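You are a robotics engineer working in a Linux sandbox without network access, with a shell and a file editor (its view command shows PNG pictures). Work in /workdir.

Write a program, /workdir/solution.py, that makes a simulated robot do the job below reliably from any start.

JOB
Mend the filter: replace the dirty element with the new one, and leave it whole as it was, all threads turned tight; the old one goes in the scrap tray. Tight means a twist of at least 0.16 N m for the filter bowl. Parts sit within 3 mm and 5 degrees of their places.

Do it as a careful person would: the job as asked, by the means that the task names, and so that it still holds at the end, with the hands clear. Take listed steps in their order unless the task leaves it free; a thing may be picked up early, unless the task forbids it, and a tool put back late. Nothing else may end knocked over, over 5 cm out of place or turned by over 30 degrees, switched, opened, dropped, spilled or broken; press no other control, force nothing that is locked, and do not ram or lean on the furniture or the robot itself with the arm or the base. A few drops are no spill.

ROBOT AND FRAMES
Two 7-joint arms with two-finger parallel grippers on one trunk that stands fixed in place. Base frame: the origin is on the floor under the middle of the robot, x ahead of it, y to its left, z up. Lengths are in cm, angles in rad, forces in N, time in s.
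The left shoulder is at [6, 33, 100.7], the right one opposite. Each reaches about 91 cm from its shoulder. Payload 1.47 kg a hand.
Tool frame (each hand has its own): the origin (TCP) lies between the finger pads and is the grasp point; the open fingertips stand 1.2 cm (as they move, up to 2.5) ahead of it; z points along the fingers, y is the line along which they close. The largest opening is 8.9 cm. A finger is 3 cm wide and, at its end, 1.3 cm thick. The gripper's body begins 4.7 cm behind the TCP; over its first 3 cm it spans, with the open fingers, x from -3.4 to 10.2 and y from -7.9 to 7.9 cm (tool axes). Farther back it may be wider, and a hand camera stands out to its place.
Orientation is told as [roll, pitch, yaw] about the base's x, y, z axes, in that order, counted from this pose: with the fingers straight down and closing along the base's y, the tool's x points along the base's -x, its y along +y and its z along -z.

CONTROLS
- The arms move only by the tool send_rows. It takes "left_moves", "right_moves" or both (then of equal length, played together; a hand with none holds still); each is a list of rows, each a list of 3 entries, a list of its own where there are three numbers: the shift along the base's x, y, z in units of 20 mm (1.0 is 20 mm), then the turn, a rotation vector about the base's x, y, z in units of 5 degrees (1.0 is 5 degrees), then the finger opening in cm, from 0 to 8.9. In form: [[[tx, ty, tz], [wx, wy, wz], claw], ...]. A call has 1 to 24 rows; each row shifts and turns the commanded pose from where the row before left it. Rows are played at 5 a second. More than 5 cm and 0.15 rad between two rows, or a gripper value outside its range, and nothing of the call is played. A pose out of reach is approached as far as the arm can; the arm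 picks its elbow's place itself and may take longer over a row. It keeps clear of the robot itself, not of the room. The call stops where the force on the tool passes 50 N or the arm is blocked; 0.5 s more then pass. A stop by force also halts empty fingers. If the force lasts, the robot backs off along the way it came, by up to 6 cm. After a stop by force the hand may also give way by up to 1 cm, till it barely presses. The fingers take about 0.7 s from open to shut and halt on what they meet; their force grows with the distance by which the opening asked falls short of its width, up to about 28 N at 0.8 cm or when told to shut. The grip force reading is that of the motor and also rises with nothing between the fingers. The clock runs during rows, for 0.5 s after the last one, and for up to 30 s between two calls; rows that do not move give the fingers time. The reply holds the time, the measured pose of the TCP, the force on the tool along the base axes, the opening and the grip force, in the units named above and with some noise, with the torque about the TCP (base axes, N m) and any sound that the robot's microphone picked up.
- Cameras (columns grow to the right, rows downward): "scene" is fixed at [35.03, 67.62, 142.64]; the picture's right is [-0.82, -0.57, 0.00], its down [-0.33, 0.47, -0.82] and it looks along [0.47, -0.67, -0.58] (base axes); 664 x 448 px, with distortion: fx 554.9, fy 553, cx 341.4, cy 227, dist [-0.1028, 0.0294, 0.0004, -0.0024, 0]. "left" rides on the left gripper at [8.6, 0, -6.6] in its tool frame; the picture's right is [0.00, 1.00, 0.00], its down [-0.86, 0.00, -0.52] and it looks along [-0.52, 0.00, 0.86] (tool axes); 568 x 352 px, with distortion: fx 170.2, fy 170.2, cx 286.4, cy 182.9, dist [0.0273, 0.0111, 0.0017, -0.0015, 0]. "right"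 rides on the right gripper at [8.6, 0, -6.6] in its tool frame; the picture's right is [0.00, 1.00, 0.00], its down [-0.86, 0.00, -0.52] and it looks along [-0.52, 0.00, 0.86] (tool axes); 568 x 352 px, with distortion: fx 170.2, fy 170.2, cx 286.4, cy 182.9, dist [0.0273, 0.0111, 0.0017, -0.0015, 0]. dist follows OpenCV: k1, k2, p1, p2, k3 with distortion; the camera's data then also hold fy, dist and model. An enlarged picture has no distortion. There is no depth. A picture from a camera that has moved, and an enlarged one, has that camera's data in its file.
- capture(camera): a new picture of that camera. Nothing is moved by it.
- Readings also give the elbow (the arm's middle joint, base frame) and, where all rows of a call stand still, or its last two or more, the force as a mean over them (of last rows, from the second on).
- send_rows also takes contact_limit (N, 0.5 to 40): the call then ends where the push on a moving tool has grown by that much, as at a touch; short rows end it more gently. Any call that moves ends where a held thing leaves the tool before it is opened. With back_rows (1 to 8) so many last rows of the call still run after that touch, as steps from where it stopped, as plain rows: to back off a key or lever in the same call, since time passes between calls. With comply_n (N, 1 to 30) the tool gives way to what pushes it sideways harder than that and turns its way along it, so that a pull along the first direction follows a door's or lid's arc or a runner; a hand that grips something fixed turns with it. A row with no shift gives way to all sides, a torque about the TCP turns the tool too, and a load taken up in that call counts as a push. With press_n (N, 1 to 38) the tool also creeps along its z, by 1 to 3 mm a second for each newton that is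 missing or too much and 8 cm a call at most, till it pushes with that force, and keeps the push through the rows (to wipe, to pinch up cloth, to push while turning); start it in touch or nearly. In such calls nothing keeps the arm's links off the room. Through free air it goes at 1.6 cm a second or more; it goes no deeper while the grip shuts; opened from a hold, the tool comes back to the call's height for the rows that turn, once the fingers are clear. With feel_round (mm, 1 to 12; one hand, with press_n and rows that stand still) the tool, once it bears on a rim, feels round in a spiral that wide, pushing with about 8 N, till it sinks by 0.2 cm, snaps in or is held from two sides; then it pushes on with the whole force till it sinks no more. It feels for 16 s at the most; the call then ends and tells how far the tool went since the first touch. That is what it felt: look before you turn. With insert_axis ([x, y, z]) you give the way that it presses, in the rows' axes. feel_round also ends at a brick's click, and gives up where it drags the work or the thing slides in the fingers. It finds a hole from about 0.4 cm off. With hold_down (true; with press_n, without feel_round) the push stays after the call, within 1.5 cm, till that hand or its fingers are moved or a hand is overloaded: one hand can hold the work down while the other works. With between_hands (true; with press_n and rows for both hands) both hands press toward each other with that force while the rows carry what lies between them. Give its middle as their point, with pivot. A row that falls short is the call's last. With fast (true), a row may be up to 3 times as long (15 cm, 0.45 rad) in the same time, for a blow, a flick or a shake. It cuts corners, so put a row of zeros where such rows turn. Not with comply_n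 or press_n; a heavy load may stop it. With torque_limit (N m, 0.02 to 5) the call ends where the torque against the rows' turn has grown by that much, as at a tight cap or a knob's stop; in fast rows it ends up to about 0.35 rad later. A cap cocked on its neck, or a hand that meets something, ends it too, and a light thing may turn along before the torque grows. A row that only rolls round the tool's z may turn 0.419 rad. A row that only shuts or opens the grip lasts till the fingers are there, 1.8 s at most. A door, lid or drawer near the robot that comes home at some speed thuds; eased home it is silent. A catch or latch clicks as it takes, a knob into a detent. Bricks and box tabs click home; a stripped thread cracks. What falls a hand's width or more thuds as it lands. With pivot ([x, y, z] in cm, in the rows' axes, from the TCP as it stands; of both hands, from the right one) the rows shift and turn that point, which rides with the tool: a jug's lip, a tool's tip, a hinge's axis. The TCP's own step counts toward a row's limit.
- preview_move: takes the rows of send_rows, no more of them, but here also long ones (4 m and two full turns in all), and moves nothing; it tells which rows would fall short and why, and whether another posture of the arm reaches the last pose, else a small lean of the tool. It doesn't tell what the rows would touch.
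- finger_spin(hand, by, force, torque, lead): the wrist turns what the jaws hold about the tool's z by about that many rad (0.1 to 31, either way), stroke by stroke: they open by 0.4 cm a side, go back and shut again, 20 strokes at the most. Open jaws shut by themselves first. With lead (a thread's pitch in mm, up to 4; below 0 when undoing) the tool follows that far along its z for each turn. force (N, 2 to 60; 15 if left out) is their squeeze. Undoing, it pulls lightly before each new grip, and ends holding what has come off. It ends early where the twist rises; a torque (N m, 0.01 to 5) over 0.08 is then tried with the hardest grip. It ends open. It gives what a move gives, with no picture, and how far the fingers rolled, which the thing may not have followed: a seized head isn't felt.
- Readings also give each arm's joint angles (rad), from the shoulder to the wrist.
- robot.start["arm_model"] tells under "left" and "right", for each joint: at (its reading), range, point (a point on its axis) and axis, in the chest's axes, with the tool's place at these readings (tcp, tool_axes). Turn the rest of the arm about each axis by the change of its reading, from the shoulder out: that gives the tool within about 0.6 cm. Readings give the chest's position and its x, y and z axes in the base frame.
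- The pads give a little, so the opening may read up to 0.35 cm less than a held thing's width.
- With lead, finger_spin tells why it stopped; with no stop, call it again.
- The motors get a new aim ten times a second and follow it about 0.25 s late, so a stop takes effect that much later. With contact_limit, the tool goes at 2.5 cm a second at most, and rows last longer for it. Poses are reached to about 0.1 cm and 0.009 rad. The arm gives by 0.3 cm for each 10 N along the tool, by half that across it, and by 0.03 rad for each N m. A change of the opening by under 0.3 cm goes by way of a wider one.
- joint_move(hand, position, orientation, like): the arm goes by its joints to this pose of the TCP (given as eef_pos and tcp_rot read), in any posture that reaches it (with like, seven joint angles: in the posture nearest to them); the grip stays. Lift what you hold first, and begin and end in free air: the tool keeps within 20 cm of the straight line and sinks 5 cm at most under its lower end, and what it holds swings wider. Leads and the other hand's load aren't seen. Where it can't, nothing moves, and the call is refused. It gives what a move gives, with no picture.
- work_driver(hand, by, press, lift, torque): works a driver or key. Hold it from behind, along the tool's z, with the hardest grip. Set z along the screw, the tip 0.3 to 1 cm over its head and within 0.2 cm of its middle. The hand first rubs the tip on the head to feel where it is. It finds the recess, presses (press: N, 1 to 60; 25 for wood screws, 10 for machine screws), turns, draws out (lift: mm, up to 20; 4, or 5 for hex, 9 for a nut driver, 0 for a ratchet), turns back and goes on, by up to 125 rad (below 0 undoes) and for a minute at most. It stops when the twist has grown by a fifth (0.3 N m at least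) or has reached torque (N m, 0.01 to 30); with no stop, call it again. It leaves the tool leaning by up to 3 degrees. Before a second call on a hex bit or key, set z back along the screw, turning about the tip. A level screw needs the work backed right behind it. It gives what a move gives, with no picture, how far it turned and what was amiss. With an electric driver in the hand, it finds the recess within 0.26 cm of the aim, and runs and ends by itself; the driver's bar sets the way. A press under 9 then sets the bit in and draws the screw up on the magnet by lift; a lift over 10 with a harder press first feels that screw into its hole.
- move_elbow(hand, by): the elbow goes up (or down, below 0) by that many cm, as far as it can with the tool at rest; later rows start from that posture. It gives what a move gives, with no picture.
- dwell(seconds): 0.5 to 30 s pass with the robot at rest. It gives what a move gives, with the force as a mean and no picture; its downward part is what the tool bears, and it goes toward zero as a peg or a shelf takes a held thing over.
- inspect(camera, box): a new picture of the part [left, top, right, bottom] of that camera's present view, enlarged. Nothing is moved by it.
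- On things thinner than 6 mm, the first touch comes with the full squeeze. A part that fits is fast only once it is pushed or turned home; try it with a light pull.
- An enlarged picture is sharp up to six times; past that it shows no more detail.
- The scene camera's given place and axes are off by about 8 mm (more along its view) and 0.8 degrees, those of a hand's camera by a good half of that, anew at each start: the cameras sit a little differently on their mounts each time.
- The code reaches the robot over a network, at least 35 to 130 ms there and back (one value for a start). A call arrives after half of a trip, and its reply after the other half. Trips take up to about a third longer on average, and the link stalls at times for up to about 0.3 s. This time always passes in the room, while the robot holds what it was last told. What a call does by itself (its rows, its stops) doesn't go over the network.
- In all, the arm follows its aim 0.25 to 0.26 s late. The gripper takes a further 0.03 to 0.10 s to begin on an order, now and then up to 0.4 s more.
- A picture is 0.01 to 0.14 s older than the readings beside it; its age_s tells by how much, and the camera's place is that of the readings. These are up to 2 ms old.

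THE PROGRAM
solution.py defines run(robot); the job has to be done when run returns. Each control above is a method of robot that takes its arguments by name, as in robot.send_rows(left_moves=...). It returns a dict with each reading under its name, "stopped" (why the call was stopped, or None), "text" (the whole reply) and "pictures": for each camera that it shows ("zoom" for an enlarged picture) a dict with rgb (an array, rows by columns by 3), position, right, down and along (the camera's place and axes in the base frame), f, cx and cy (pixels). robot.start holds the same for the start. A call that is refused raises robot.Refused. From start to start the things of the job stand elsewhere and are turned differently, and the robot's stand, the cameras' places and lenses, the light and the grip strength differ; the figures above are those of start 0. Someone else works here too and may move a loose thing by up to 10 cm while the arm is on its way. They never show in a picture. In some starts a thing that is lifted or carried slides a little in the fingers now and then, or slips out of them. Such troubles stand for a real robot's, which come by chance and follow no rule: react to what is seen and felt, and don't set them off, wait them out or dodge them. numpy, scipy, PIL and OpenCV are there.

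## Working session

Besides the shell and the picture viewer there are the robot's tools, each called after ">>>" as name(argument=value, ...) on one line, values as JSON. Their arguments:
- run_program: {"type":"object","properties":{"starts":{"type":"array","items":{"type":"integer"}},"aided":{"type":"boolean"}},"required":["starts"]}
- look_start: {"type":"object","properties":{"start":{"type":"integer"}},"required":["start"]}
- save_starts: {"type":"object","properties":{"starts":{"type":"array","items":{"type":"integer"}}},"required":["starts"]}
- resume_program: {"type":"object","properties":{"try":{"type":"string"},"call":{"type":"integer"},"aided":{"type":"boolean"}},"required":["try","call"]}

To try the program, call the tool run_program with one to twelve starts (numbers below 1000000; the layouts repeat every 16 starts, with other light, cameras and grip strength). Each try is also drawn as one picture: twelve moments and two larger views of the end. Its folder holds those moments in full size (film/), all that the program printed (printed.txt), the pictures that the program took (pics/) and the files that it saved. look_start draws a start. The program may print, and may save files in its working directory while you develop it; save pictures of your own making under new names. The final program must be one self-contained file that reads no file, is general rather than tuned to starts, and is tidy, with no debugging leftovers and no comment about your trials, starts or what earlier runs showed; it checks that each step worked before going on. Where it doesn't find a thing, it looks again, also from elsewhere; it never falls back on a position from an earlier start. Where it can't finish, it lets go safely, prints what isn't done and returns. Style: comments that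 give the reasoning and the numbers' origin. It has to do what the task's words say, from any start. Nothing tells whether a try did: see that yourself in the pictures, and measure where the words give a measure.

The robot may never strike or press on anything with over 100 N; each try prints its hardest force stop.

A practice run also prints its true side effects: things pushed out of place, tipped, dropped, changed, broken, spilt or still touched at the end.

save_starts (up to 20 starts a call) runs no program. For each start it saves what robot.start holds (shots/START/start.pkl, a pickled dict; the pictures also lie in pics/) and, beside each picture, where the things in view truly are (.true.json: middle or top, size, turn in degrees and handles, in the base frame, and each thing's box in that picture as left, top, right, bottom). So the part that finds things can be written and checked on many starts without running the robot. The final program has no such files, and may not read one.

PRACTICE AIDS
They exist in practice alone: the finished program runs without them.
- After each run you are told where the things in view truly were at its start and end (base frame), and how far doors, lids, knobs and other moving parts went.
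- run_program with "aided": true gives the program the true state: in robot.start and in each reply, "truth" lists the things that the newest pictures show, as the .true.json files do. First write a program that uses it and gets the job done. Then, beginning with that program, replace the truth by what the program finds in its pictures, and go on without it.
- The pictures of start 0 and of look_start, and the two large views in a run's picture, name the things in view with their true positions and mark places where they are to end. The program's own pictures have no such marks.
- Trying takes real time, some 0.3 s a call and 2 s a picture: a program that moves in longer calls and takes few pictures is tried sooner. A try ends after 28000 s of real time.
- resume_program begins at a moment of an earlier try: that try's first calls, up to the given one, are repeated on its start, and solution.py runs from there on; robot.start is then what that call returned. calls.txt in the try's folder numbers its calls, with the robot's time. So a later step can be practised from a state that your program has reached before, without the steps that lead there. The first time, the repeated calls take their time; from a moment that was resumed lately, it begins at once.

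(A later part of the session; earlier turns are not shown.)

```bash
cd /workdir && wc -l src/*.py && cat build.sh && cat src/a_head.py src/b_things.py
```

```text
  142 src/a_head.py
   49 src/b_things.py
  293 src/c_vision.py
  215 src/d_hand.py
  295 src/e_bench.py
  462 src/f_job.py
 1456 total
#!/bin/bash
# build.sh [extra dev files...]
cd /workdir; cat src/*.py "$@" > solution.py; python3 -m pyflakes solution.py 2>/dev/null | head; python3 -c "import ast;ast.parse(open('solution.py').read())"; wc -l solution.py
"""Replace the element of a vacuum filter.

The bowl is unscrewed and stood on the bench, the dirty element goes into the
scrap tray, the new one onto the spigot, and the bowl is screwed on again.
Every part is found with the hand cameras by fitting its outline, is looked at
again just before it is touched, and is set down by touch.

Lengths are in cm, angles in rad, forces in N and twists in N m; all are in the
base frame unless said otherwise.
"""
import itertools
import math
from collections import namedtuple

import cv2
import numpy as np
from scipy import ndimage
from scipy.spatial.transform import Rotation

UP = np.array([0.0, 0.0, 1.0])
TURN = 2 * math.pi


class Failed(Exception):
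    """A step cannot be finished."""


class Upset(Exception):
    """A part has left the fingers or a move was stopped: look again and go on from there."""


# ---------------------------------------------------------------------------
# Geometry
# ---------------------------------------------------------------------------

def norm(v):
    return np.linalg.norm(v, axis=-1)


def unit(v):
    return v / np.maximum(norm(v), 1e-9)[..., None]


def dot(a, b):
    return np.sum(a * b, axis=-1)


def apart(a, b):
    """Horizontal distance."""
    return norm((a - b)[..., :2])


def level(angle):
    """The horizontal unit vector with this bearing."""
    return np.stack([np.cos(angle), np.sin(angle), np.zeros_like(angle)], -1)


def bearing(v):
    return math.atan2(v[1], v[0])


def wrap(angle, period=TURN):
    return (angle + period / 2) % period - period / 2


def at_height(p, z):
    return np.array([p[0], p[1], z])


def rotation(vector):
    return Rotation.from_rotvec(vector).as_matrix()


def swing(a, b):
    """The shortest rotation vector that turns direction a into direction b."""
    normal = np.cross(a, b + [1e-7, 0, 0])
    return unit(normal) * math.atan2(norm(normal), dot(a, b))


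def grid(*ranges):
    """All combinations of the values, one to a row."""
    return np.stack(np.meshgrid(*ranges, indexing="ij"), -1).reshape(-1, len(ranges))


def around(reach, step):
    count = round(reach / step)
    return np.arange(-count, count + 1) * step


class Frame(namedtuple("Frame", "origin axes")):
    """A pose. A part's origin is the middle of its foot and its z points to its top."""

    @property
    def z(self):
        return self.axes[:, 2]

    @property
    def yaw(self):
        return bearing(self.axes[:, 0])

    def place(self, points):
        return self.origin + np.asarray(points) @ self.axes.T

    def __matmul__(self, inner):
        return Frame(self.place(inner.origin), self.axes @ inner.axes)

    def inverse(self):
        return Frame(-self.origin @ self.axes, self.axes.T)

    def shifted(self, by):
        return Frame(self.origin + by, self.axes)

    def turned(self, vector, pivot=None):
        pivot = self.origin if pivot is None else pivot
        turn = rotation(vector)
        return Frame(pivot + turn @ (self.origin - pivot), turn @ self.axes)

    def moved_to(self, origin, z):
        return Frame(origin, rotation(swing(self.z, z)) @ self.axes)


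def upright(foot, yaw=0.0):
    return Frame(foot, rotation(UP * yaw))


Box = namedtuple("Box", "frame low high")


def distance(points, boxes):
    """From each point to the nearest box; below zero inside one."""
    nearest = np.full(points.shape[:-1], np.inf)
    for frame, low, high in boxes:
        local = (points - frame.origin) @ frame.axes
        out = np.maximum(low - local, local - high)
        nearest = np.minimum(nearest, norm(np.maximum(out, 0)) + np.minimum(out.max(-1), 0))
    return nearest


def fill(low, high, step=2.0):
    """Points all through a box, its corners among them."""
    return grid(*[np.linspace(a, b, math.ceil(abs(b - a) / step) + 1) for a, b in zip(low, high)])


# ---------------------------------------------------------------------------
# The things of the job; their sizes were measured in enlarged pictures
# ---------------------------------------------------------------------------

# Each part is a cylinder with two coloured bands, and is known by their four rims. A rim has
# a height over the foot, a radius, and the side (+1 is up) on which its band lies; an outer
# rim also bounds an end face.
Rim = namedtuple("Rim", "height radius side outer")
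# holds: how far over the foot the TCP may grip it, the usual place first.
Shape = namedtuple("Shape", "name length radius colour rims holds")

BOWL = Shape("bowl", 9.0, 2.7, "black",
             (Rim(0.04, 2.74, 1, True), Rim(1.5, 2.6, -1, False),
              Rim(6.54, 2.62, 1, False), Rim(7.2, 2.69, -1, True)), (5.1, 3.7, 2.2, 0.8))
CAPS = (Rim(0.0, 1.55, 1, True), Rim(0.42, 1.45, -1, False),
        Rim(4.5, 1.54, 1, False), Rim(4.87, 1.54, -1, True))
NEW = Shape("new element", 5.0, 1.55, "bright blue", CAPS, (3.3, 4.2, 5.2, 5.9))
OLD = Shape("dirty element", 5.0, 1.55, "dull blue", CAPS, NEW.holds)

# The step in a colour's layer (see View.layer) that makes a clear edge: about a third of
# that between a band and the grey bench.
EDGE = {"black": 0.35, "bright blue": 0.18, "dull blue": 0.08}

BOWL_SEAT = 4.5     # the tight bowl's foot, over the bench
BOSS_TOP = 5.5      # the brass boss, on which an element stands
SPIGOT_TOP = 7.1
PITCH = 0.2         # of the bowl's thread
THREAD_TURNS = 3
TRAY_SIZE = np.array([14.0, 11.0])
TRAY_RIM = 3.5
TRAY_FLOOR = 0.4

# The fixed machine as boxes (low corner, high corner). The origin is on the bench under the
# filter's axis, and x points from there squarely at the motor.
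MACHINE = np.array([
    [(-4.0, -6.0, 0), (4.0, 6.0, 0.5)],             # the filter's plate
    [(-3.3, -4.0, 0), (3.3, 4.0, BOWL_SEAT)],       # its head
    [(-1.0, -7.0, 0), (1.0, 5.5, 3.6)],             # its ports
    [(-2.2, -2.2, 0), (2.2, 2.2, BOSS_TOP)],
    [(-0.7, -0.7, 0), (0.7, 0.7, SPIGOT_TOP)],
    [(-0.7, -14.0, 0), (8.0, -7.0, 3.6)],           # hose
    [(7.0, -20.0, 0), (17.0, 7.0, 0.5)],            # the pump's plate
    [(7.7, -17.2, 0), (16.3, 5.3, 9.5)],            # motor and pump
    [(10.5, -16.5, 0), (13.8, -10.3, 16.4)],        # gauge
    [(20.0, -80.0, 0), (60.0, 80.0, 27.0)],         # the card stands behind the pump: keep out
])
MOTOR = np.array([12.0, -2.0, 4.8])                 # the middle of the blue motor
```

```bash
cd /workdir && cat src/c_vision.py
```

```text
# ---------------------------------------------------------------------------
# Seeing
# ---------------------------------------------------------------------------

def finger_boxes(opening):
    """The fingers and their links as (low, high) corners in the tool frame."""
    # The tips swing forward as they shut, from 1.2 to 2.5 cm ahead of the TCP.
    tip = 2.5 - 1.3 * (opening / 8.9) ** 2
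    gap = opening / 2
    one = np.array([[(-1.5, gap, -2.5), (1.5, gap + 1.3, tip)],
                    [(-1.8, gap + 0.3, -7.0), (1.8, gap + 3.3, -1.2)]])
    return np.concatenate([one, one * (1, -1, 1)])


class View:
    """A hand camera's picture, with the camera's place corrected by the hand's calibration."""

    def __init__(self, picture, hand):
        self.picture, self.hand = picture, hand
        self.tool, self.opening = hand.tool, hand.width
        self.told = Frame(np.array(picture["position"], float),
                          np.array([picture[k] for k in ("right", "down", "along")], float).T)
        self.layers = {}

    @property
    def camera(self):
        return self.told @ self.hand.mount

    def project(self, points):
        """Column and row of each point."""
        pic, camera = self.picture, self.camera
        local = (points - camera.origin) @ camera.axes
        depth = np.maximum(local[..., 2], 1e-3)
        x, y = np.clip(local[..., 0] / depth, -3, 3), np.clip(local[..., 1] / depth, -3, 3)
        if "dist" in pic:
            k1, k2, p1, p2, k3 = pic["dist"]
            r2 = x * x + y * y
            gain = 1 + r2 * (k1 + r2 * (k2 + r2 * k3))
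            x, y = (x * gain + 2 * p1 * x * y + p2 * (r2 + 2 * x * x),
                    y * gain + 2 * p2 * x * y + p1 * (r2 + 2 * y * y))
        return pic["f"] * x + pic["cx"], pic.get("fy", pic["f"]) * y + pic["cy"]

    def pixel(self, point):
        """The size of a pixel at that point."""
        return max(dot(point - self.camera.origin, self.camera.z), 1.0) / self.picture["f"]

    def layer(self, colour):
        """How much each pixel has of the colour, as ratios, which the light hardly changes."""
        if colour not in self.layers:
            smooth = cv2.GaussianBlur(self.picture["rgb"].astype(np.float32), (0, 0), 0.7)
            r, g, b = smooth.transpose(2, 0, 1)
            # The added 15 and 30 keep the grain of dark pixels down.
            if colour == "black":
                self.layers[colour] = -np.log((r + g + b) / 3 + 15)
            elif colour == "red":
                self.layers[colour] = (r - (g + b) / 2) / (r + (g + b) / 2 + 30)
            else:
                self.layers[colour] = (b - r) / (b + r + 30)
        return self.layers[colour]

    def sample(self, image, points):
        column, row = self.project(points)
        return ndimage.map_coordinates(image, [row, column], order=1, cval=np.nan)

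    def sees(self, points):
        """Which points are in the picture and not behind the gripper."""
        column, row = self.project(points)
        rows, columns = self.picture["rgb"].shape[:2]
        seen = (column > 2) & (column < columns - 3) & (row > 2) & (row < rows - 3)
        eye = self.tool.inverse().place(self.camera.origin)
        ray = self.tool.inverse().place(points) - eye + 1e-9
        for low, high in [*finger_boxes(self.opening), ((-3.4, -8, -12), (3.4, 8, -4.7))]:
            a, b = (low - eye) / ray, (high - eye) / ray
            enter, leave = np.minimum(a, b).max(-1), np.maximum(a, b).min(-1)
            seen &= (enter > leave) | (enter > 1) | (leave < 0)
        return seen


def outline(shape, foot, axis, eye, count):
    """Points on the edges of a part's bands as seen from the eye, for one pose or many.

    Also gives, for each, the direction across the edge into the band, and whether it shows.
    """
    foot, axis = foot[..., None, :], axis[..., None, :]
    above = dot(eye - foot, axis)
    aside = eye - foot - above[..., None] * axis + 1e-6
    toward = unit(aside)
    across = np.cross(axis, toward)
    # The wall shows as far round as the line of sight grazes it; end on, it does not show.
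    graze = np.arccos(np.minimum(1, shape.radius / norm(aside)))
    wall = graze > 0.4
    spread = np.linspace(-1, 1, count)
    points, normals, shown = [], [], []
    for rim in shape.rims:
        # Of an end that faces the eye the far half is an edge; of other rims the near half.
        face = rim.outer & ((above - rim.height) * rim.side < 0)
        angle = np.where(face, math.pi + spread * (math.pi - graze), spread * graze * 0.85)
        radial = np.cos(angle)[..., None] * toward + np.sin(angle)[..., None] * across
        point = foot + rim.height * axis + rim.radius * radial
        normal = unit(np.cross(np.cross(axis, radial), point - eye))
        points.append(point)
        normals.append(normal * np.sign(dot(normal, rim.side * axis - rim.outer * radial))[..., None])
        shown.append(np.broadcast_to(face | wall, angle.shape))
    flanks = np.repeat([-1, 1], count // 8)
    share = np.tile(np.linspace(0, 1, count // 8 + 2)[1:-1], 2)[:, None]
    for low, high in (shape.rims[:2], shape.rims[2:]):
        angle = graze * flanks
        radial = np.cos(angle)[..., None] * toward + np.sin(angle)[..., None] * across
        height = low.height + share * (high.height - low.height)
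        points.append(foot + height * axis + max(low.radius, high.radius) * radial)
        normals.append(-radial)
        shown.append(np.broadcast_to(wall, angle.shape))
    return np.concatenate(points, -2), np.concatenate(normals, -2), np.concatenate(shown, -1)


def contrast(view, shape, feet, axes, offset):
    """For many poses, how well the picture steps into the part's colour along their outline."""
    layer, scores = view.layer(shape.colour), []
    for first in range(0, len(feet), 4000):
        batch = slice(first, first + 4000)
        points, normals, shown = outline(shape, feet[batch], axes[batch], view.camera.origin, 9)
        step = view.sample(layer, points + offset * normals) - view.sample(layer, points - offset * normals)
        step = np.nan_to_num(np.tanh(step / EDGE[shape.colour])) * shown
        # A lone ring, seen end on, is weaker evidence than a whole outline.
        scores.append(step.sum(-1) / np.maximum(shown.sum(-1), 18))
    return np.concatenate(scores)


def edges(view, shape, pose, reach):
    """Search across the outline for the picture's edges.

    Gives the outline's points in sight, their normals, and how far along these an edge lies
    (nan where there is none).
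    """
    points, normals, shown = outline(shape, pose.origin, pose.z, view.camera.origin, 32)
    shown = shown & view.sees(points)
    points, normals = points[shown], normals[shown]
    step = view.pixel(middle(shape, pose)) / 2
    steps = around(max(reach, 3 * step) + 4 * step, step)
    profile = view.sample(view.layer(shape.colour), points[:, None] + steps[:, None] * normals[:, None])
    rise = np.nan_to_num(profile[:, 8:] - profile[:, :-8]) / EDGE[shape.colour]
    steps = steps[4:-4]
    # Take the nearest strong rise, and place it by its centre of weight.
    peak = np.argmax(np.tanh(rise / 3) * np.exp(-0.5 * (steps / steps[-1]) ** 2), axis=1)
    near = np.abs(np.arange(len(steps)) - peak[:, None]) <= 4
    strength = (rise * near).max(1, initial=0)
    weight = np.maximum(rise - 0.5 * strength[:, None], 0) * near + 1e-9
    shift = (weight * steps).sum(1) / weight.sum(1)
    return points, normals, np.where(strength > 0.5, shift, np.nan)


def middle(shape, pose):
    return pose.origin + pose.z * shape.length / 2


def play(shift, turn=(0, 0, 0), axes=np.eye(3)):
    """How far a pose may be off: likely shifts along and turns about the axes, as six twists."""
    return np.diag([*shift, *turn]) @ np.kron(np.eye(2), axes.T)


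def fit(views, shape, pose, free, calibrate=False):
    """Move a part's pose, within its play, until its outline lies on the edges in the views.

    With calibrate, the camera's place on the hand is fitted too. Gives the pose and the share
    of the outline that lies on an edge.
    """
    hand = views[0].hand
    # A hand camera is off by about 0.5 cm and 0.008 rad.
    loose = play((0.5,) * 3, (0.008,) * 3) * calibrate
    # Unknowns, each in units of its likely size: 6 of the part, 6 of the camera, and 1 for
    # blur, which makes all bands look wider or narrower (by some 0.03 cm).
    total = np.zeros(13)
    for reach in (0.4, 0.25, 0.15, 0.1, 0.1):
        slopes, shifts = [], []
        for view in views:
            points, normals, shift = edges(view, shape, pose, reach)
            eye, axes = view.camera
            by_part = np.hstack([normals, np.cross(points - middle(shape, pose), normals)])
            by_camera = -np.hstack([normals @ axes, np.cross(points - eye, normals) @ axes])
            slopes.append(np.hstack([by_part @ free.T, by_camera @ loose, np.full((len(shift), 1), 0.03)]))
            shifts.append(shift)
        slopes, shifts = np.concatenate(slopes), np.concatenate(shifts)
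        found = ~np.isnan(shifts)
        slopes, shifts = slopes[found], shifts[found]
        change = np.zeros(13)
        total[12] = 0
        for _ in range(5):
            # Stray edges count for little. Neighbours err alike, so each counts as 0.15 cm off.
            weight = 1 / (1 + ((shifts - slopes @ change) / (reach / 3)) ** 2) / 0.15 ** 2
            change = np.linalg.solve(slopes.T @ (slopes * weight[:, None]) + np.eye(13),
                                     slopes.T @ (weight * shifts) - total)
        total += change
        twist, correction = change[:6] @ free, change[6:12] @ loose
        pose = pose.turned(twist[3:], middle(shape, pose)).shifted(twist[:3])
        hand.mount = hand.mount @ Frame(correction[:3], rotation(correction[3:]))
    close = np.abs(shifts - slopes @ change) < max(0.06, views[0].pixel(middle(shape, pose)))
    return pose, close.sum() / max(len(found), 40)


def align(view, shape, pose, free):
    """The pose within the play whose outline has the most contrast: a start for fit."""
    scatter = np.random.default_rng(0).uniform(-1, 1, (3000, 6)) @ free
    # All over the play at first, and then ever closer round the best so far.
    for spread, offset in ((1.3, 0.25), (0.5, 0.15), (0.2, 0.15)):
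        axes = Rotation.from_rotvec(spread * scatter[:, 3:]).apply(pose.z)
        feet = middle(shape, pose) + spread * scatter[:, :3] - axes * shape.length / 2
        best = np.argmax(contrast(view, shape, feet, axes, offset))
        pose = pose.moved_to(feet[best], axes[best])
    return pose


def candidates(view, shape, middles, axes, count):
    """The best few poses with one of these middles and one of these axes, no two near each other."""
    middles = middles[view.sees(middles)]
    if not len(middles):
        return
    middles, axes = np.repeat(middles, len(axes), 0), np.tile(axes, (len(middles), 1))
    feet = middles - axes * shape.length / 2
    scores = contrast(view, shape, feet, axes, 0.3)
    for _ in range(count):
        best = np.argmax(scores)
        if scores[best] < 0.25:
            return
        yield upright(feet[best]).moved_to(feet[best], axes[best])
        scores[apart(middles, middles[best]) < shape.radius] = 0


def turned_to_fin(view, pose):
    """The standing bowl's pose, turned the shorter way so that its x runs along the fin on its top.

    From above, the fin's long edges are the strongest straight lines on the cap.
    """
    top = pose.origin + UP * (BOWL.length - 0.4)
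    if unit(view.camera.origin - top)[2] < 0.6:
        return pose
    angles = np.radians(np.arange(0, 180, 0.5))[:, None, None]
    points = top + around(1.6, 0.1)[:, None] * level(angles) + around(1.3, 0.05)[:, None, None] * level(angles + TURN / 4)
    steps = np.diff(view.sample(view.layer("black"), points).mean(2), axis=1)
    along = angles.ravel()[np.argmax(np.nan_to_num(steps ** 2).sum(1))]
    return pose.turned(UP * wrap(along - pose.yaw, math.pi))


def filled_hull(points, size):
    """A picture of that size that is 1 within the hull of the points (column, row) and else 0."""
    image = np.zeros(size, np.float32)
    if len(points):
        cv2.fillConvexPoly(image, cv2.convexHull(np.array(points, np.int32)), 1.0)
    return image


def largest_piece(mask):
    labels, _ = ndimage.label(mask)
    return mask & (labels == np.argmax(np.bincount(labels[mask], minlength=1)))


def red_patch(view):
    """The largest red patch, filled out to its hull: the tray with its label and contents."""
    red = (view.layer("red") > 0.25).astype(np.uint8)
    contours, _ = cv2.findContours(red, cv2.RETR_EXTERNAL, cv2.CHAIN_APPROX_SIMPLE)
    # A finger may cut the tray in two, so all pieces of some size count.
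    least = max([60] + [cv2.contourArea(c) / 8 for c in contours])
    return filled_hull([point for c in contours if cv2.contourArea(c) >= least for point in c], red.shape)


def tray_in(view, benches):
    """The tray's pose, or None. Of several heights of the bench, the one that fits best is taken.

    A spot belongs to the tray if both the bench there and the rim over it fall into the red
    patch. At the right height these spots make a rectangle of the tray's size.
    """
    patch = red_patch(view)
    # The walls slope a little, so the floor is smaller than the rim.
    widened = ndimage.maximum_filter(patch, 5)
    spots = view.tool.origin * (1, 1, 0) + grid(around(40, 0.4), around(56, 0.4), [0])
    best, least = None, 1.5
    for bench in benches:
        inside = spots[view.sample(patch, spots + (bench + TRAY_RIM) * UP) > 0.5]
        inside = inside[view.sample(widened, inside + bench * UP) > 0.5]
        if len(inside) < 100:
            continue
        centre, size, degrees = cv2.minAreaRect(inside[:, :2].astype(np.float32))
        misfit = norm(np.sort(size)[::-1] - TRAY_SIZE)
        if misfit < least:
            yaw = math.radians(degrees + (90 if size[0] < size[1] else 0))
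            best, least = upright(at_height(centre, bench), yaw), misfit
    if best and len(benches) > 1:
        # A tray that is partly out of sight looks smaller, and would give a wrong height.
        x, y = TRAY_SIZE / 2 + 1
        if not view.sees(best.place(grid((-x, x), (-y, y), (0, TRAY_RIM)))).all():
            return None
    return best
```

```bash
cd /workdir && cat src/d_hand.py src/e_bench.py
```

```text
# ---------------------------------------------------------------------------
# Moving
# ---------------------------------------------------------------------------

OPEN = 8.9
FINGERS_DOWN = np.diag([-1.0, 1.0, -1.0])
# From the arm model: the wrist joint lies 24.7 cm behind the TCP and 7.6 cm off the tool's
# axis, and at most 64.9 cm from the shoulder; 0.4 cm of that is kept in reserve.
WRIST_BACK, WRIST_ASIDE, ARM_LENGTH = 24.7, 7.6, 64.5
# A hand's twist is its yaw counted from the arm's heading. The last joint ends near twists of
# 0 and a full turn, where the camera is on the robot's side.
LEAST_TWIST = 0.4

Load = namedtuple("Load", "shape pose")     # what a hand holds, in its tool frame


def hand_points(*openings):
    """Points all through the hand in its tool frame: fingers, body, camera and wrist."""
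    boxes = [((-3.4, -6.0, -8.0), (3.4, 6.0, -4.7)),
             ((3.4, -5.0, -8.0), (10.2, 5.0, -4.7)),
             ((-4.5, -4.5, -28.0), (4.5, 4.5, -10.0))]
    points = [fill(low, high, 2.5) for low, high in boxes]
    points += [fill(low, high, 1.5) for opening in openings for low, high in finger_boxes(opening)]
    return np.concatenate(points)


def part_box(shape, pose):
    r = shape.radius
    return Box(pose, np.array([-r, -r, 0]), np.array([r, r, shape.length]))


def part_points(shape, pose):
    """Points round the part's wall."""
    angle, height = grid(np.arange(12) * TURN / 12, np.linspace(0, shape.length, 5)).T
    return pose.place(shape.radius * level(angle) + height[:, None] * UP)


class Hand:
    """One arm with its gripper and camera."""

    def __init__(self, robot, side):
        self.robot, self.side = robot, side
        self.shoulder = np.add(robot.start["arm_model"][side]["point"][0], robot.start["chest position"])
        self.mount = upright(np.zeros(3))   # the camera's true place, in the frame that is told
        self.opening, self.load = OPEN, None
        # Of the two twists that have the camera looking away from the robot, the one at which
        # an elbow that stands out to the side leaves the last joint more travel.
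        self.plain = LEAST_TWIST if side == "left" else TURN - LEAST_TWIST
        self.read(robot.start)
        self.aim = self.tool                # the commanded pose, from which rows count

    def read(self, reply):
        value = {name: np.array(reply[f"{self.side}_{name}"], float)
                 for name in ("eef_pos", "tcp_rot", "grip_width", "torque")}
        turn = Rotation.from_euler("xyz", value["tcp_rot"]).as_matrix()
        self.tool = Frame(value["eef_pos"], turn @ FINGERS_DOWN)
        self.width, self.torque = float(value["grip_width"]), value["torque"]

    # Poses

    def heading(self, point):
        return bearing(point - self.shoulder)

    def pose(self, point, twist, lean=0.0):
        """The fingers down, or leaning so far that they point away from the shoulder."""
        heading = self.heading(point)
        flat = Frame(point, rotation(UP * (heading + twist)) @ FINGERS_DOWN)
        return flat.turned(lean * np.cross(-UP, level(heading)))

    def twist(self, tool=None):
        tool = tool or self.aim
        flat = tool.turned(swing(tool.z, -UP))
        return (bearing(-flat.axes[:, 0]) - self.heading(tool.origin)) % TURN

    def rest_pose(self, twist):
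        """Ahead of its own shoulder, out of the other arm's way."""
        return self.pose(self.shoulder + (36, 0, 5), twist)

    def overreach(self, tool):
        wrist = tool.origin - WRIST_BACK * tool.z - self.shoulder
        aside = norm(np.cross(wrist, tool.z))
        return math.hypot(dot(wrist, tool.z), aside - WRIST_ASIDE) - ARM_LENGTH

    def reaches(self, tool):
        # A sideways lean takes up some of the last joint's travel.
        sideways = abs(np.cross(tool.z, level(self.heading(tool.origin)))[2])
        least = LEAST_TWIST - 0.1 + 0.6 * sideways
        return self.overreach(tool) < 0 and least < self.twist(tool) < TURN - least

    def within_reach(self, tool):
        """The pose, leaned as far as the reach asks about the foot of what is held."""
        pivot = tool.place(self.load.pose.origin) if self.load else tool.origin
        hinge = unit(np.cross(tool.z, tool.origin - self.shoulder))
        for _ in range(4):
            tool = tool.turned(hinge * np.clip(self.overreach(tool) / WRIST_BACK, 0, 0.25), pivot)
        return tool

    def way(self, start, goal, step):
        """Poses along a straight line, with the wrist turning the way that its travel allows."""
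        twists = np.array([self.twist(start), self.twist(goal)])
        leans = np.array([swing(-UP, start.z), swing(-UP, goal.z)])
        turn = abs(twists[1] - twists[0]) + norm(leans[1] - leans[0])
        count = max(1, math.ceil(norm(goal.origin - start.origin) / step), math.ceil(turn / 0.14))
        poses = []
        for share in np.arange(1, count + 1) / count:
            mix = np.array([1 - share, share])
            flat = self.pose(mix @ [start.origin, goal.origin], mix @ twists)
            poses.append(self.within_reach(flat.turned(mix @ leans)))
        return poses

    # Moves

    def unfold(self):
        """Go to rest with the elbow up, the posture that leaves the joints the most travel."""
        rest = self.rest_pose(self.plain)
        angles = Rotation.from_matrix(rest.axes @ FINGERS_DOWN).as_euler("xyz")
        self.read(self.robot.joint_move(hand=self.side, position=rest.origin.tolist(), orientation=angles.tolist(),
                                        like=[0, -0.3, 0, 2, 0, 1.4, LEAST_TWIST - math.pi]))
        self.aim = rest

    def play(self, poses, most_turn=0.145, **options):
        """Go through the poses, a row each; True if a stop that the options ask for ended that."""
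        rows = []
        for pose in poses:
            shift = pose.origin - self.aim.origin
            turn = Rotation.from_matrix(pose.axes @ self.aim.axes.T).as_rotvec()
            count = max(1, math.ceil(norm(shift) / 4.8), math.ceil(norm(turn) / most_turn))
            rows += count * [[(shift / 2 / count).tolist(), (np.degrees(turn) / 5 / count).tolist(), self.opening]]
            self.aim = pose
        for first in range(0, len(rows), 24):
            reply = self.robot.send_rows(**{f"{self.side}_moves": rows[first:first + 24]}, **options)
            self.read(reply)
            if reply["stopped"]:
                break
        miss = self.aim.inverse() @ self.tool
        short = norm(miss.origin) > 1.5 or Rotation.from_matrix(miss.axes).magnitude() > 0.08
        ended = reply["stopped"] or "press_n" in options
        # Friction in the joints leaves the tool up to 0.3 cm off; more means that the aim has changed.
        if ended or short or norm(miss.origin) > 0.5:
            self.aim = self.tool
        if self.load and not self.holds():
            raise Upset(f"the {self.load.shape.name} has left the fingers")
        if (ended and not options) or (short and not ended):
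            raise Upset(f"the {self.side} hand did not get where it was sent")
        return bool(reply["stopped"])

    def move(self, goal):
        """Through free air: at 20 cm/s, or 12 cm/s with a load."""
        if norm(goal.origin - self.aim.origin) + norm((goal.axes - self.aim.axes).ravel()) > 0.005:
            self.play(self.way(self.aim, goal, 2.4 if self.load else 4.0))

    def probe(self, rise, limit=4, step=0.5):
        """Straight up or down, until the push grows by the limit; True if it did."""
        return self.play(self.way(self.aim, self.aim.shifted(UP * rise), step), contact_limit=limit)

    def creep_to(self, goal):
        """Go to the pose, and take out what the joints' friction leaves of the way."""
        self.move(goal)
        for _ in range(3):
            error = goal.origin - self.tool.origin
            if norm(error * (1, 1, 0.4)) < 0.1:
                break
            self.play([self.aim.shifted(error)] * 3)

    def roll(self, angle, rise=0.0, step=0.28, **options):
        """Turn about the vertical through the TCP; True if it was stopped."""
        count = math.ceil(abs(angle) / step)
        shares = np.arange(1, count + 1) / count
        return self.play([self.aim.turned(UP * angle * s).shifted(UP * rise * s) for s in shares], 0.4, **options)

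    def set_fingers(self, opening):
        self.opening, self.load = opening, None
        self.play([self.aim] * 3)

    def grip(self, shape):
        """Shut the fingers; True if they hold something of the part's width."""
        self.set_fingers(0.0)
        # The pads give by up to 0.35 cm.
        return -0.6 < self.width - 2 * shape.radius < 0.4

    def holds(self):
        return self.width > 2 * self.load.shape.radius - 1

    def take_on(self, shape, pose):
        """Note the part as held; the fingers have centred and squared it between them as they shut."""
        held = self.tool.inverse() @ pose
        self.load = Load(shape, held.moved_to(held.origin * (1, 0, 1), unit(held.z * (1, 0, 1))))

    def twist_felt(self):
        """The twist on the tool about the vertical; one reading is off by about 0.03 N m."""
        readings = []
        for _ in range(4):
            self.read(self.robot.dwell(seconds=0.5))
            readings.append(self.torque[2])
        return np.mean(readings)

    # Pictures

    def look(self):
        # The arm swings on for a moment after a move, and a picture is older than its pose.
        self.read(self.robot.dwell(seconds=0.5))
        return View(self.robot.capture(camera=self.side)["pictures"][self.side], self)

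    def enlarge(self, wide, shape, pose):
        """An enlarged picture of the part of the wide one that has the pose in it, or None."""
        centre = middle(shape, pose)
        if not wide.sees(centre):
            return None
        points = part_points(shape, pose)
        spots = np.array(wide.project(points + 1.5 * unit(points - centre)))
        low = np.maximum(spots.min(1), 0).astype(int).tolist()
        high = np.minimum(spots.max(1) + 1, wide.picture["rgb"].shape[1::-1]).astype(int).tolist()
        return View(self.robot.inspect(camera=self.side, box=low + high)["pictures"]["zoom"], self)


# ---------------------------------------------------------------------------
# What stands where, and which ways are free
# ---------------------------------------------------------------------------

# Where a part is to go: the point under it; from how high to feel the way down; what it costs to
# lay the part down there, not stand it up; how far short of the point it may touch and yet rest
# safely; the most lean of the hand; how deep the part sinks into its seat, if that is one; and
# its yaw, if that matters. A part that seems up to 2.5 cm short has slid in the fingers, as
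# anything that could lie under it is over 3 cm high.
Goal = namedtuple("Goal", "point hover lying slack lean entry yaw", defaults=(np.inf, 2.5, 1.15, 0.0, None))

# Leans of the hand: none for a plain grip from above, small ones to gain reach, and large ones to
# stand a lying part up.
LEANS = (0.0, 0.15, -0.15, 0.3, -0.3, 0.45, -0.45, 0.6, -0.6, 0.8, -0.8, 1.05, -1.05)
DRAG = 4.8      # a part that rolls under the fingertips goes half as far, and stays under their 3 cm


def stands(pose):
    return pose.z[2] > 0.9


def same_place(shape, a, b, within):
    return apart(middle(shape, a), middle(shape, b)) < within and dot(a.z, b.z) > 0.97


def directions(shape, slants):
    """Axes for the part at these angles over the level, 15 degrees from one to the next."""
    # An element is the same from both ends.
    bearings = level(np.arange(0, TURN if shape is BOWL else math.pi, TURN / 24))
    return np.concatenate([math.cos(slant) * bearings + math.sin(slant) * UP for slant in slants])


class Bench:
    """What has been seen of the bench and the things on it."""

    def __init__(self, tray):
        self.tray = tray
        self.height = tray.origin[2]
        self.machine = None     # its frame, once the filter and the motor are found
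        self.spots = None       # a square of points round the filter, 1 cm apart, ...
        self.room = None        # ... how far each is from anything that is not bare bench ...
        self.inside = None      # ... and how far within the bench's edge
        self.parts = {}         # the last known pose of each part

    def map(self, views):
        """Place the machine by the bowl on it and the motor behind it, and note the bare bench."""
        foot = self.parts[BOWL].origin - BOWL_SEAT * UP
        self.height = foot[2]
        self.tray = tray_in(views[-1], [self.height]) or self.tray
        side = around(45, 1.0)
        self.spots = foot + grid(side, side, [0]).reshape(len(side), -1, 3)
        near = apart(self.spots, foot) < 17.5
        bare, blue = np.zeros((2, *near.shape), bool)
        for view in views:
            seen = view.sees(self.spots)
            colours = np.stack([view.sample(view.layer(c), self.spots) for c in ("bright blue", "red", "black")], -1)
            # Most of what is seen near the filter is bench; shadows may halve its brightness.
            bare |= seen & np.all(np.abs(colours - np.median(colours[seen & near], 0)) < (0.1, 0.1, 0.7), -1)
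            blue |= view.sample(view.layer("bright blue"), self.spots + MOTOR[2] * UP) > 0.35
        self.room = ndimage.distance_transform_edt(bare)
        top = ndimage.binary_dilation(largest_piece(self.room > 2), iterations=2)
        self.inside = ndimage.distance_transform_edt(filled_hull(np.argwhere(top.T), top.shape))
        # The floor is blue too, but lies farther from the filter than the motor.
        motor = self.spots[largest_piece(blue & near)]
        if not len(motor):
            raise Failed("the pump was not found")
        self.machine = upright(foot, bearing(motor.mean(0) - foot) - bearing(MOTOR))

    def inland(self, points):
        """How far within the bench's edge the points are."""
        x, y, _ = np.moveaxis(points - self.spots[0, 0], -1, 0)
        return ndimage.map_coordinates(self.inside, [x, y], order=0)

    def seat(self, shape):
        """Where the part's foot is when it is home on the filter."""
        return self.machine.origin + UP * (BOWL_SEAT if shape is BOWL else BOSS_TOP)

    def on_filter(self, pose):
        return self.machine is not None and stands(pose) and apart(pose.origin, self.machine.origin) < 1.0

    def in_tray(self, point):
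        return np.all(np.abs(self.tray.inverse().place(point)[:2]) < TRAY_SIZE / 2 - 1.0)

    def floor(self, point):
        return self.height + TRAY_FLOOR * self.in_tray(point)

    def gap_round(self, shape, pose):
        """How far a part in this pose is from everything else."""
        return distance(part_points(shape, pose), self.obstacles(shape)).min()

    def resting(self, shape, pose):
        """How a part would rest that is about in this pose, and the play that this leaves."""
        if self.on_filter(pose):
            return pose.moved_to(self.seat(shape), UP), play((0.1, 0.1, 0.6), (0.02, 0.02, 0))
        if self.machine is None:
            # Only the bowl is sought so early, and the heights are still rough.
            return pose, play((1, 1, 1.5))
        below = at_height(middle(shape, pose), self.floor(middle(shape, pose)))
        if stands(pose):
            flat, free = pose.moved_to(below, UP), play((1, 1, 0.15))
        else:
            axis = unit(pose.z * (1, 1, 0))
            flat = pose.moved_to(below + shape.radius * UP - axis * shape.length / 2, axis)
            free = play((0.7, 0.7, 0.25), (0, 0, 0.2))
        raised = norm(pose.origin - flat.origin) > 0.7
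        if self.gap_round(shape, flat) < (1.5 if raised else -0.2):
            # It has no room on the bench, or is off it next to something: it is propped up on that.
            return pose, play((0.9, 0.9, 0.9), (0.2, 0.2, 0.2))
        return flat, free

    def guesses(self, view, shape):
        """Where the part may be in the picture, the likeliest places first."""
        def points(reach, step, heights):
            below = at_height(view.camera.origin, self.height)
            return below + grid(around(reach, step), around(reach, step), heights)

        if shape in self.parts:
            yield self.parts[shape]
        if self.machine is None:
            yield from candidates(view, shape, points(40, 0.5, [BOWL_SEAT + shape.length / 2]), [UP], 4)
            return
        yield from candidates(view, shape, self.vacant(points(32, 0.4, [shape.length / 2])), [UP], 3)
        if not any(self.on_filter(pose) for other, pose in self.parts.items()
                   if other is not shape and shape is not BOWL):
            yield upright(self.seat(shape))
        lying = self.vacant(points(26, 0.6, [shape.radius]))
        yield from candidates(view, shape, lying, directions(shape, [0]), 4)
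        propped = points(15, 0.6, shape.radius + np.array([1.2, 3.9]))
        propped = propped[np.abs(distance(propped, self.obstacles(shape)) - 1) < shape.radius]
        yield from candidates(view, shape, propped, directions(shape, around(1.2, 0.3)), 6)

    def vacant(self, points):
        """Those of the points that are over the bench and not within the machine or the tray's wall."""
        return points[(self.inland(points) > 0) & (distance(points, self.fixtures()) > 0.3)]

    def obstacles(self, but=None):
        return self.fixtures() + [part_box(shape, pose) for shape, pose in self.parts.items() if shape is not but]

    def fixtures(self):
        boxes = [Box(self.machine, low, high) for low, high in MACHINE if self.machine is not None]
        x, y = TRAY_SIZE / 2
        for low, high in (((-x, y - 0.8), (x, y)), ((-x, -y), (x, 0.8 - y)),
                          ((x - 0.8, -y), (x, y)), ((-x, -y), (0.8 - x, y))):
            boxes.append(Box(self.tray, np.array([*low, 0]), np.array([*high, TRAY_RIM])))
        return boxes

    def clearance(self, tools, points, but=None):
        """For each pose of the tool, how near these points of it come to anything."""
        placed = np.array([tool.place(points) for tool in tools])
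        # The bench's height is well known, so a small gap over it is as good as a wide one.
        over_bench = 4 * (placed[..., 2] - self.height)
        return np.minimum(distance(placed, self.obstacles(but)), over_bench).min(1)

    def free_spot(self, shape):
        """A goal on the bare bench, near the filter and the robot, with room for the hand.

        It is also well away from the edge, over which a part that slips might roll.
        """
        room = np.minimum(self.room, distance(self.spots + 0.4 * UP, self.obstacles(shape)))
        room = np.minimum(room, apart(self.spots, self.tray.origin) - norm(TRAY_SIZE) / 2)
        for other, pose in self.parts.items():
            if other is not shape:
                room = np.minimum(room, apart(self.spots, middle(other, pose)) - 5)
        # Beyond 6.5 cm of room and 13 cm from the edge, more is no gain.
        score = (np.minimum(room, 6.5) + 0.5 * np.minimum(self.inside, 13)
                 - 0.2 * apart(self.spots, self.machine.origin) - 0.1 * norm(self.spots[..., :2]))
        score[room < shape.radius + 2.5] = -np.inf
        if score.max() == -np.inf:
            raise Failed("there is no free spot on the bench")
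        # Feel the way down from over an element's height, in case one has been moved there.
        # Laying the part down costs more than any way of standing it up.
        return Goal(self.spots.reshape(-1, 3)[np.argmax(score)], NEW.length + 1.0, lying=8.0)

    def in_scrap(self):
        return Goal(self.tray.origin + UP * TRAY_FLOOR, TRAY_RIM + 1.5, lying=1.0)

    def note_taken(self, point):
        """Something unseen stands there."""
        self.room = np.minimum(self.room, apart(self.spots, point) - 5)

    def costs(self, hand, tools, shape, liked, openings=None):
        """How awkward each pose is for gripping or letting go of the part; inf if it is unfit.

        Of poses that are otherwise alike, those near the liked twist are better.
        """
        cost = np.full(len(tools), np.inf)
        fit_for = [k for k, tool in enumerate(tools) if hand.reaches(tool)]
        if fit_for:
            points = hand_points(*openings or (opening_for(shape), 2 * shape.radius))
            for k, gap in zip(fit_for, self.clearance([tools[k] for k in fit_for], points, shape)):
                if gap > 0.2:
                    cost[k] = (2 * norm(swing(-UP, tools[k].z)) + 3 * max(0, 1 - gap / 1.8) ** 2
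                               + 0.1 * max(0, hand.overreach(tools[k]) + 3)
                               + 0.03 * abs(hand.twist(tools[k]) - liked))
        return cost

    def best_put(self, hand, load, goal):
        """The cost and the tool's pose of the best way to set the load down at the goal."""
        tool = set_down(Frame(goal.point, FINGERS_DOWN), load, goal.point)
        pose = tool @ load.pose
        if norm(swing(-UP, tool.z)) > goal.lean:
            return np.inf, None
        yaws = wrap(np.arange(24) * TURN / 24)
        tools = [tool.turned(UP * ((goal.yaw or 0) + yaw - pose.yaw), goal.point) for yaw in yaws]
        cost = self.costs(hand, tools, load.shape, hand.twist())
        if goal.yaw is not None:
            # Half a turn round, the bowl's fin lies just the same.
            cost += 3 * np.abs(wrap(yaws, math.pi)) + 0.3 * np.abs(yaws)
        if not stands(pose):
            # A lying part is best stood up from the robot's side, so its top should point there.
            cost += [goal.lying + dot((tool @ load.pose).z, level(hand.heading(goal.point))) for tool in tools]
        return cost.min(), tools[np.argmin(cost)] if cost.min() < np.inf else None

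    def best_grasp(self, hand, shape, goal):
        """The cost and the tool's pose of the best grip with which the hand can reach the goal.

        Also gives the part's pose, in which either end of an element may count as its foot.
        """
        pose = self.parts[shape]
        poses = [pose]
        if not stands(pose) and shape is not BOWL:
            poses.append(pose.moved_to(pose.origin + shape.length * pose.z, -pose.z))
        # The bowl has to be turned to its yaw, so leave the wrist travel both ways.
        liked = math.pi if shape is BOWL else hand.twist()
        best = np.inf, None, None
        for pose, lean, hold in itertools.product(poses, LEANS, shape.holds):
            tools = self.grasps(shape, pose, lean, hold)
            cost = self.costs(hand, tools, shape, liked)
            # A deep hold leaves the part room to slide.
            cost += [0.6 * max(0, 4 - between_pads(tool, shape, pose)) for tool in tools]
            for k in np.argsort(cost)[:2]:
                if cost[k] < best[0]:
                    total = cost[k] + self.best_put(hand, Load(shape, tools[k].inverse() @ pose), goal)[0]
                    if total < best[0]:
                        best = total, tools[k], pose
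        return best

    def grasps(self, shape, pose, lean, hold):
        """Grips across the part's wall, with the fingers closing level and the hand at that lean."""
        if stands(pose):
            closing = level(np.arange(24) * TURN / 24)
        else:
            closing = np.outer([1, -1], unit(np.cross(UP, pose.z)))
        tips = fill(*finger_boxes(2 * shape.radius)[0])
        tools = []
        for y in closing:
            z = rotation(y * lean) @ -UP
            tool = Frame(pose.origin + hold * pose.z, np.column_stack([np.cross(y, z), y, z]))
            # Rise until the shut fingertips would pass over one of the machine's plates.
            short = self.floor(tool.origin) + 0.8 - tool.place(tips)[:, 2].min()
            tool = tool.shifted(UP * max(short, 0))
            # The gripper's body begins 4.7 cm behind the TCP.
            rear = tool.inverse().place(part_points(shape, pose))[:, 2].min()
            if rear > -4.6 and between_pads(tool, shape, pose) > 1.2:
                tools.append(tool)
        return tools

    def best_drag(self, hand, shape):
        """The cost, the tool's pose and the shift with which shut fingertips best drag the part free."""
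        pose = self.parts[shape]
        centre, points = middle(shape, pose), part_points(shape, pose)
        ways = level(np.arange(12) * TURN / 12)
        gaps = distance(points + ways[:, None] * DRAG / 2, self.obstacles(shape))
        # Toward the most room, but not toward the bench's edge.
        way = ways[np.argmax(np.minimum(gaps, 4).mean(1) + 0.2 * np.minimum(self.inland(centre + DRAG * ways), 8))]
        over = min(shape.radius / (norm(pose.z[:2]) + 1e-3), shape.length / 2 / (abs(pose.z[2]) + 1e-3))
        tip = centre + over * UP - way * DRAG / 4
        tools = [hand.pose(tip, twist, lean) for twist in np.arange(24) * TURN / 24 for lean in (0, 0.3, 0.6)]
        tools = [tool.shifted(-2.5 * tool.z) for tool in tools]
        cost = sum(self.costs(hand, [tool.shifted(way * by) for tool in tools], shape, hand.twist(), [0])
                   for by in (0, DRAG))
        return cost.min(), tools[np.argmin(cost)], way * DRAG


def opening_for(shape):
    return 2 * shape.radius + 1.8


def between_pads(tool, shape, pose):
    """How much of the part's length the pads would hold; they are 3 cm wide and about 4 long."""
    x, _, z = tool.inverse().place(pose.origin + np.arange(0.05, shape.length, 0.1)[:, None] * pose.z).T
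    return 0.1 * np.sum((np.abs(x) < 1.5) & (z > -1.8) & (z < 2.3))


def set_down(tool, load, point):
    """The tool's pose, turned as little as needed, with which the load rests on the point."""
    shape = load.shape
    axis = (tool @ load.pose).z
    # A part that is held crosswise is laid down; any other is stood up.
    standing = -load.pose.z[2] > math.cos(1.2)
    tool = tool.turned(swing(axis, UP if standing else axis * (1, 1, 0)))
    centre = point + UP * (shape.length / 2 if standing else shape.radius)
    return tool.shifted(centre - middle(shape, tool @ load.pose))
```

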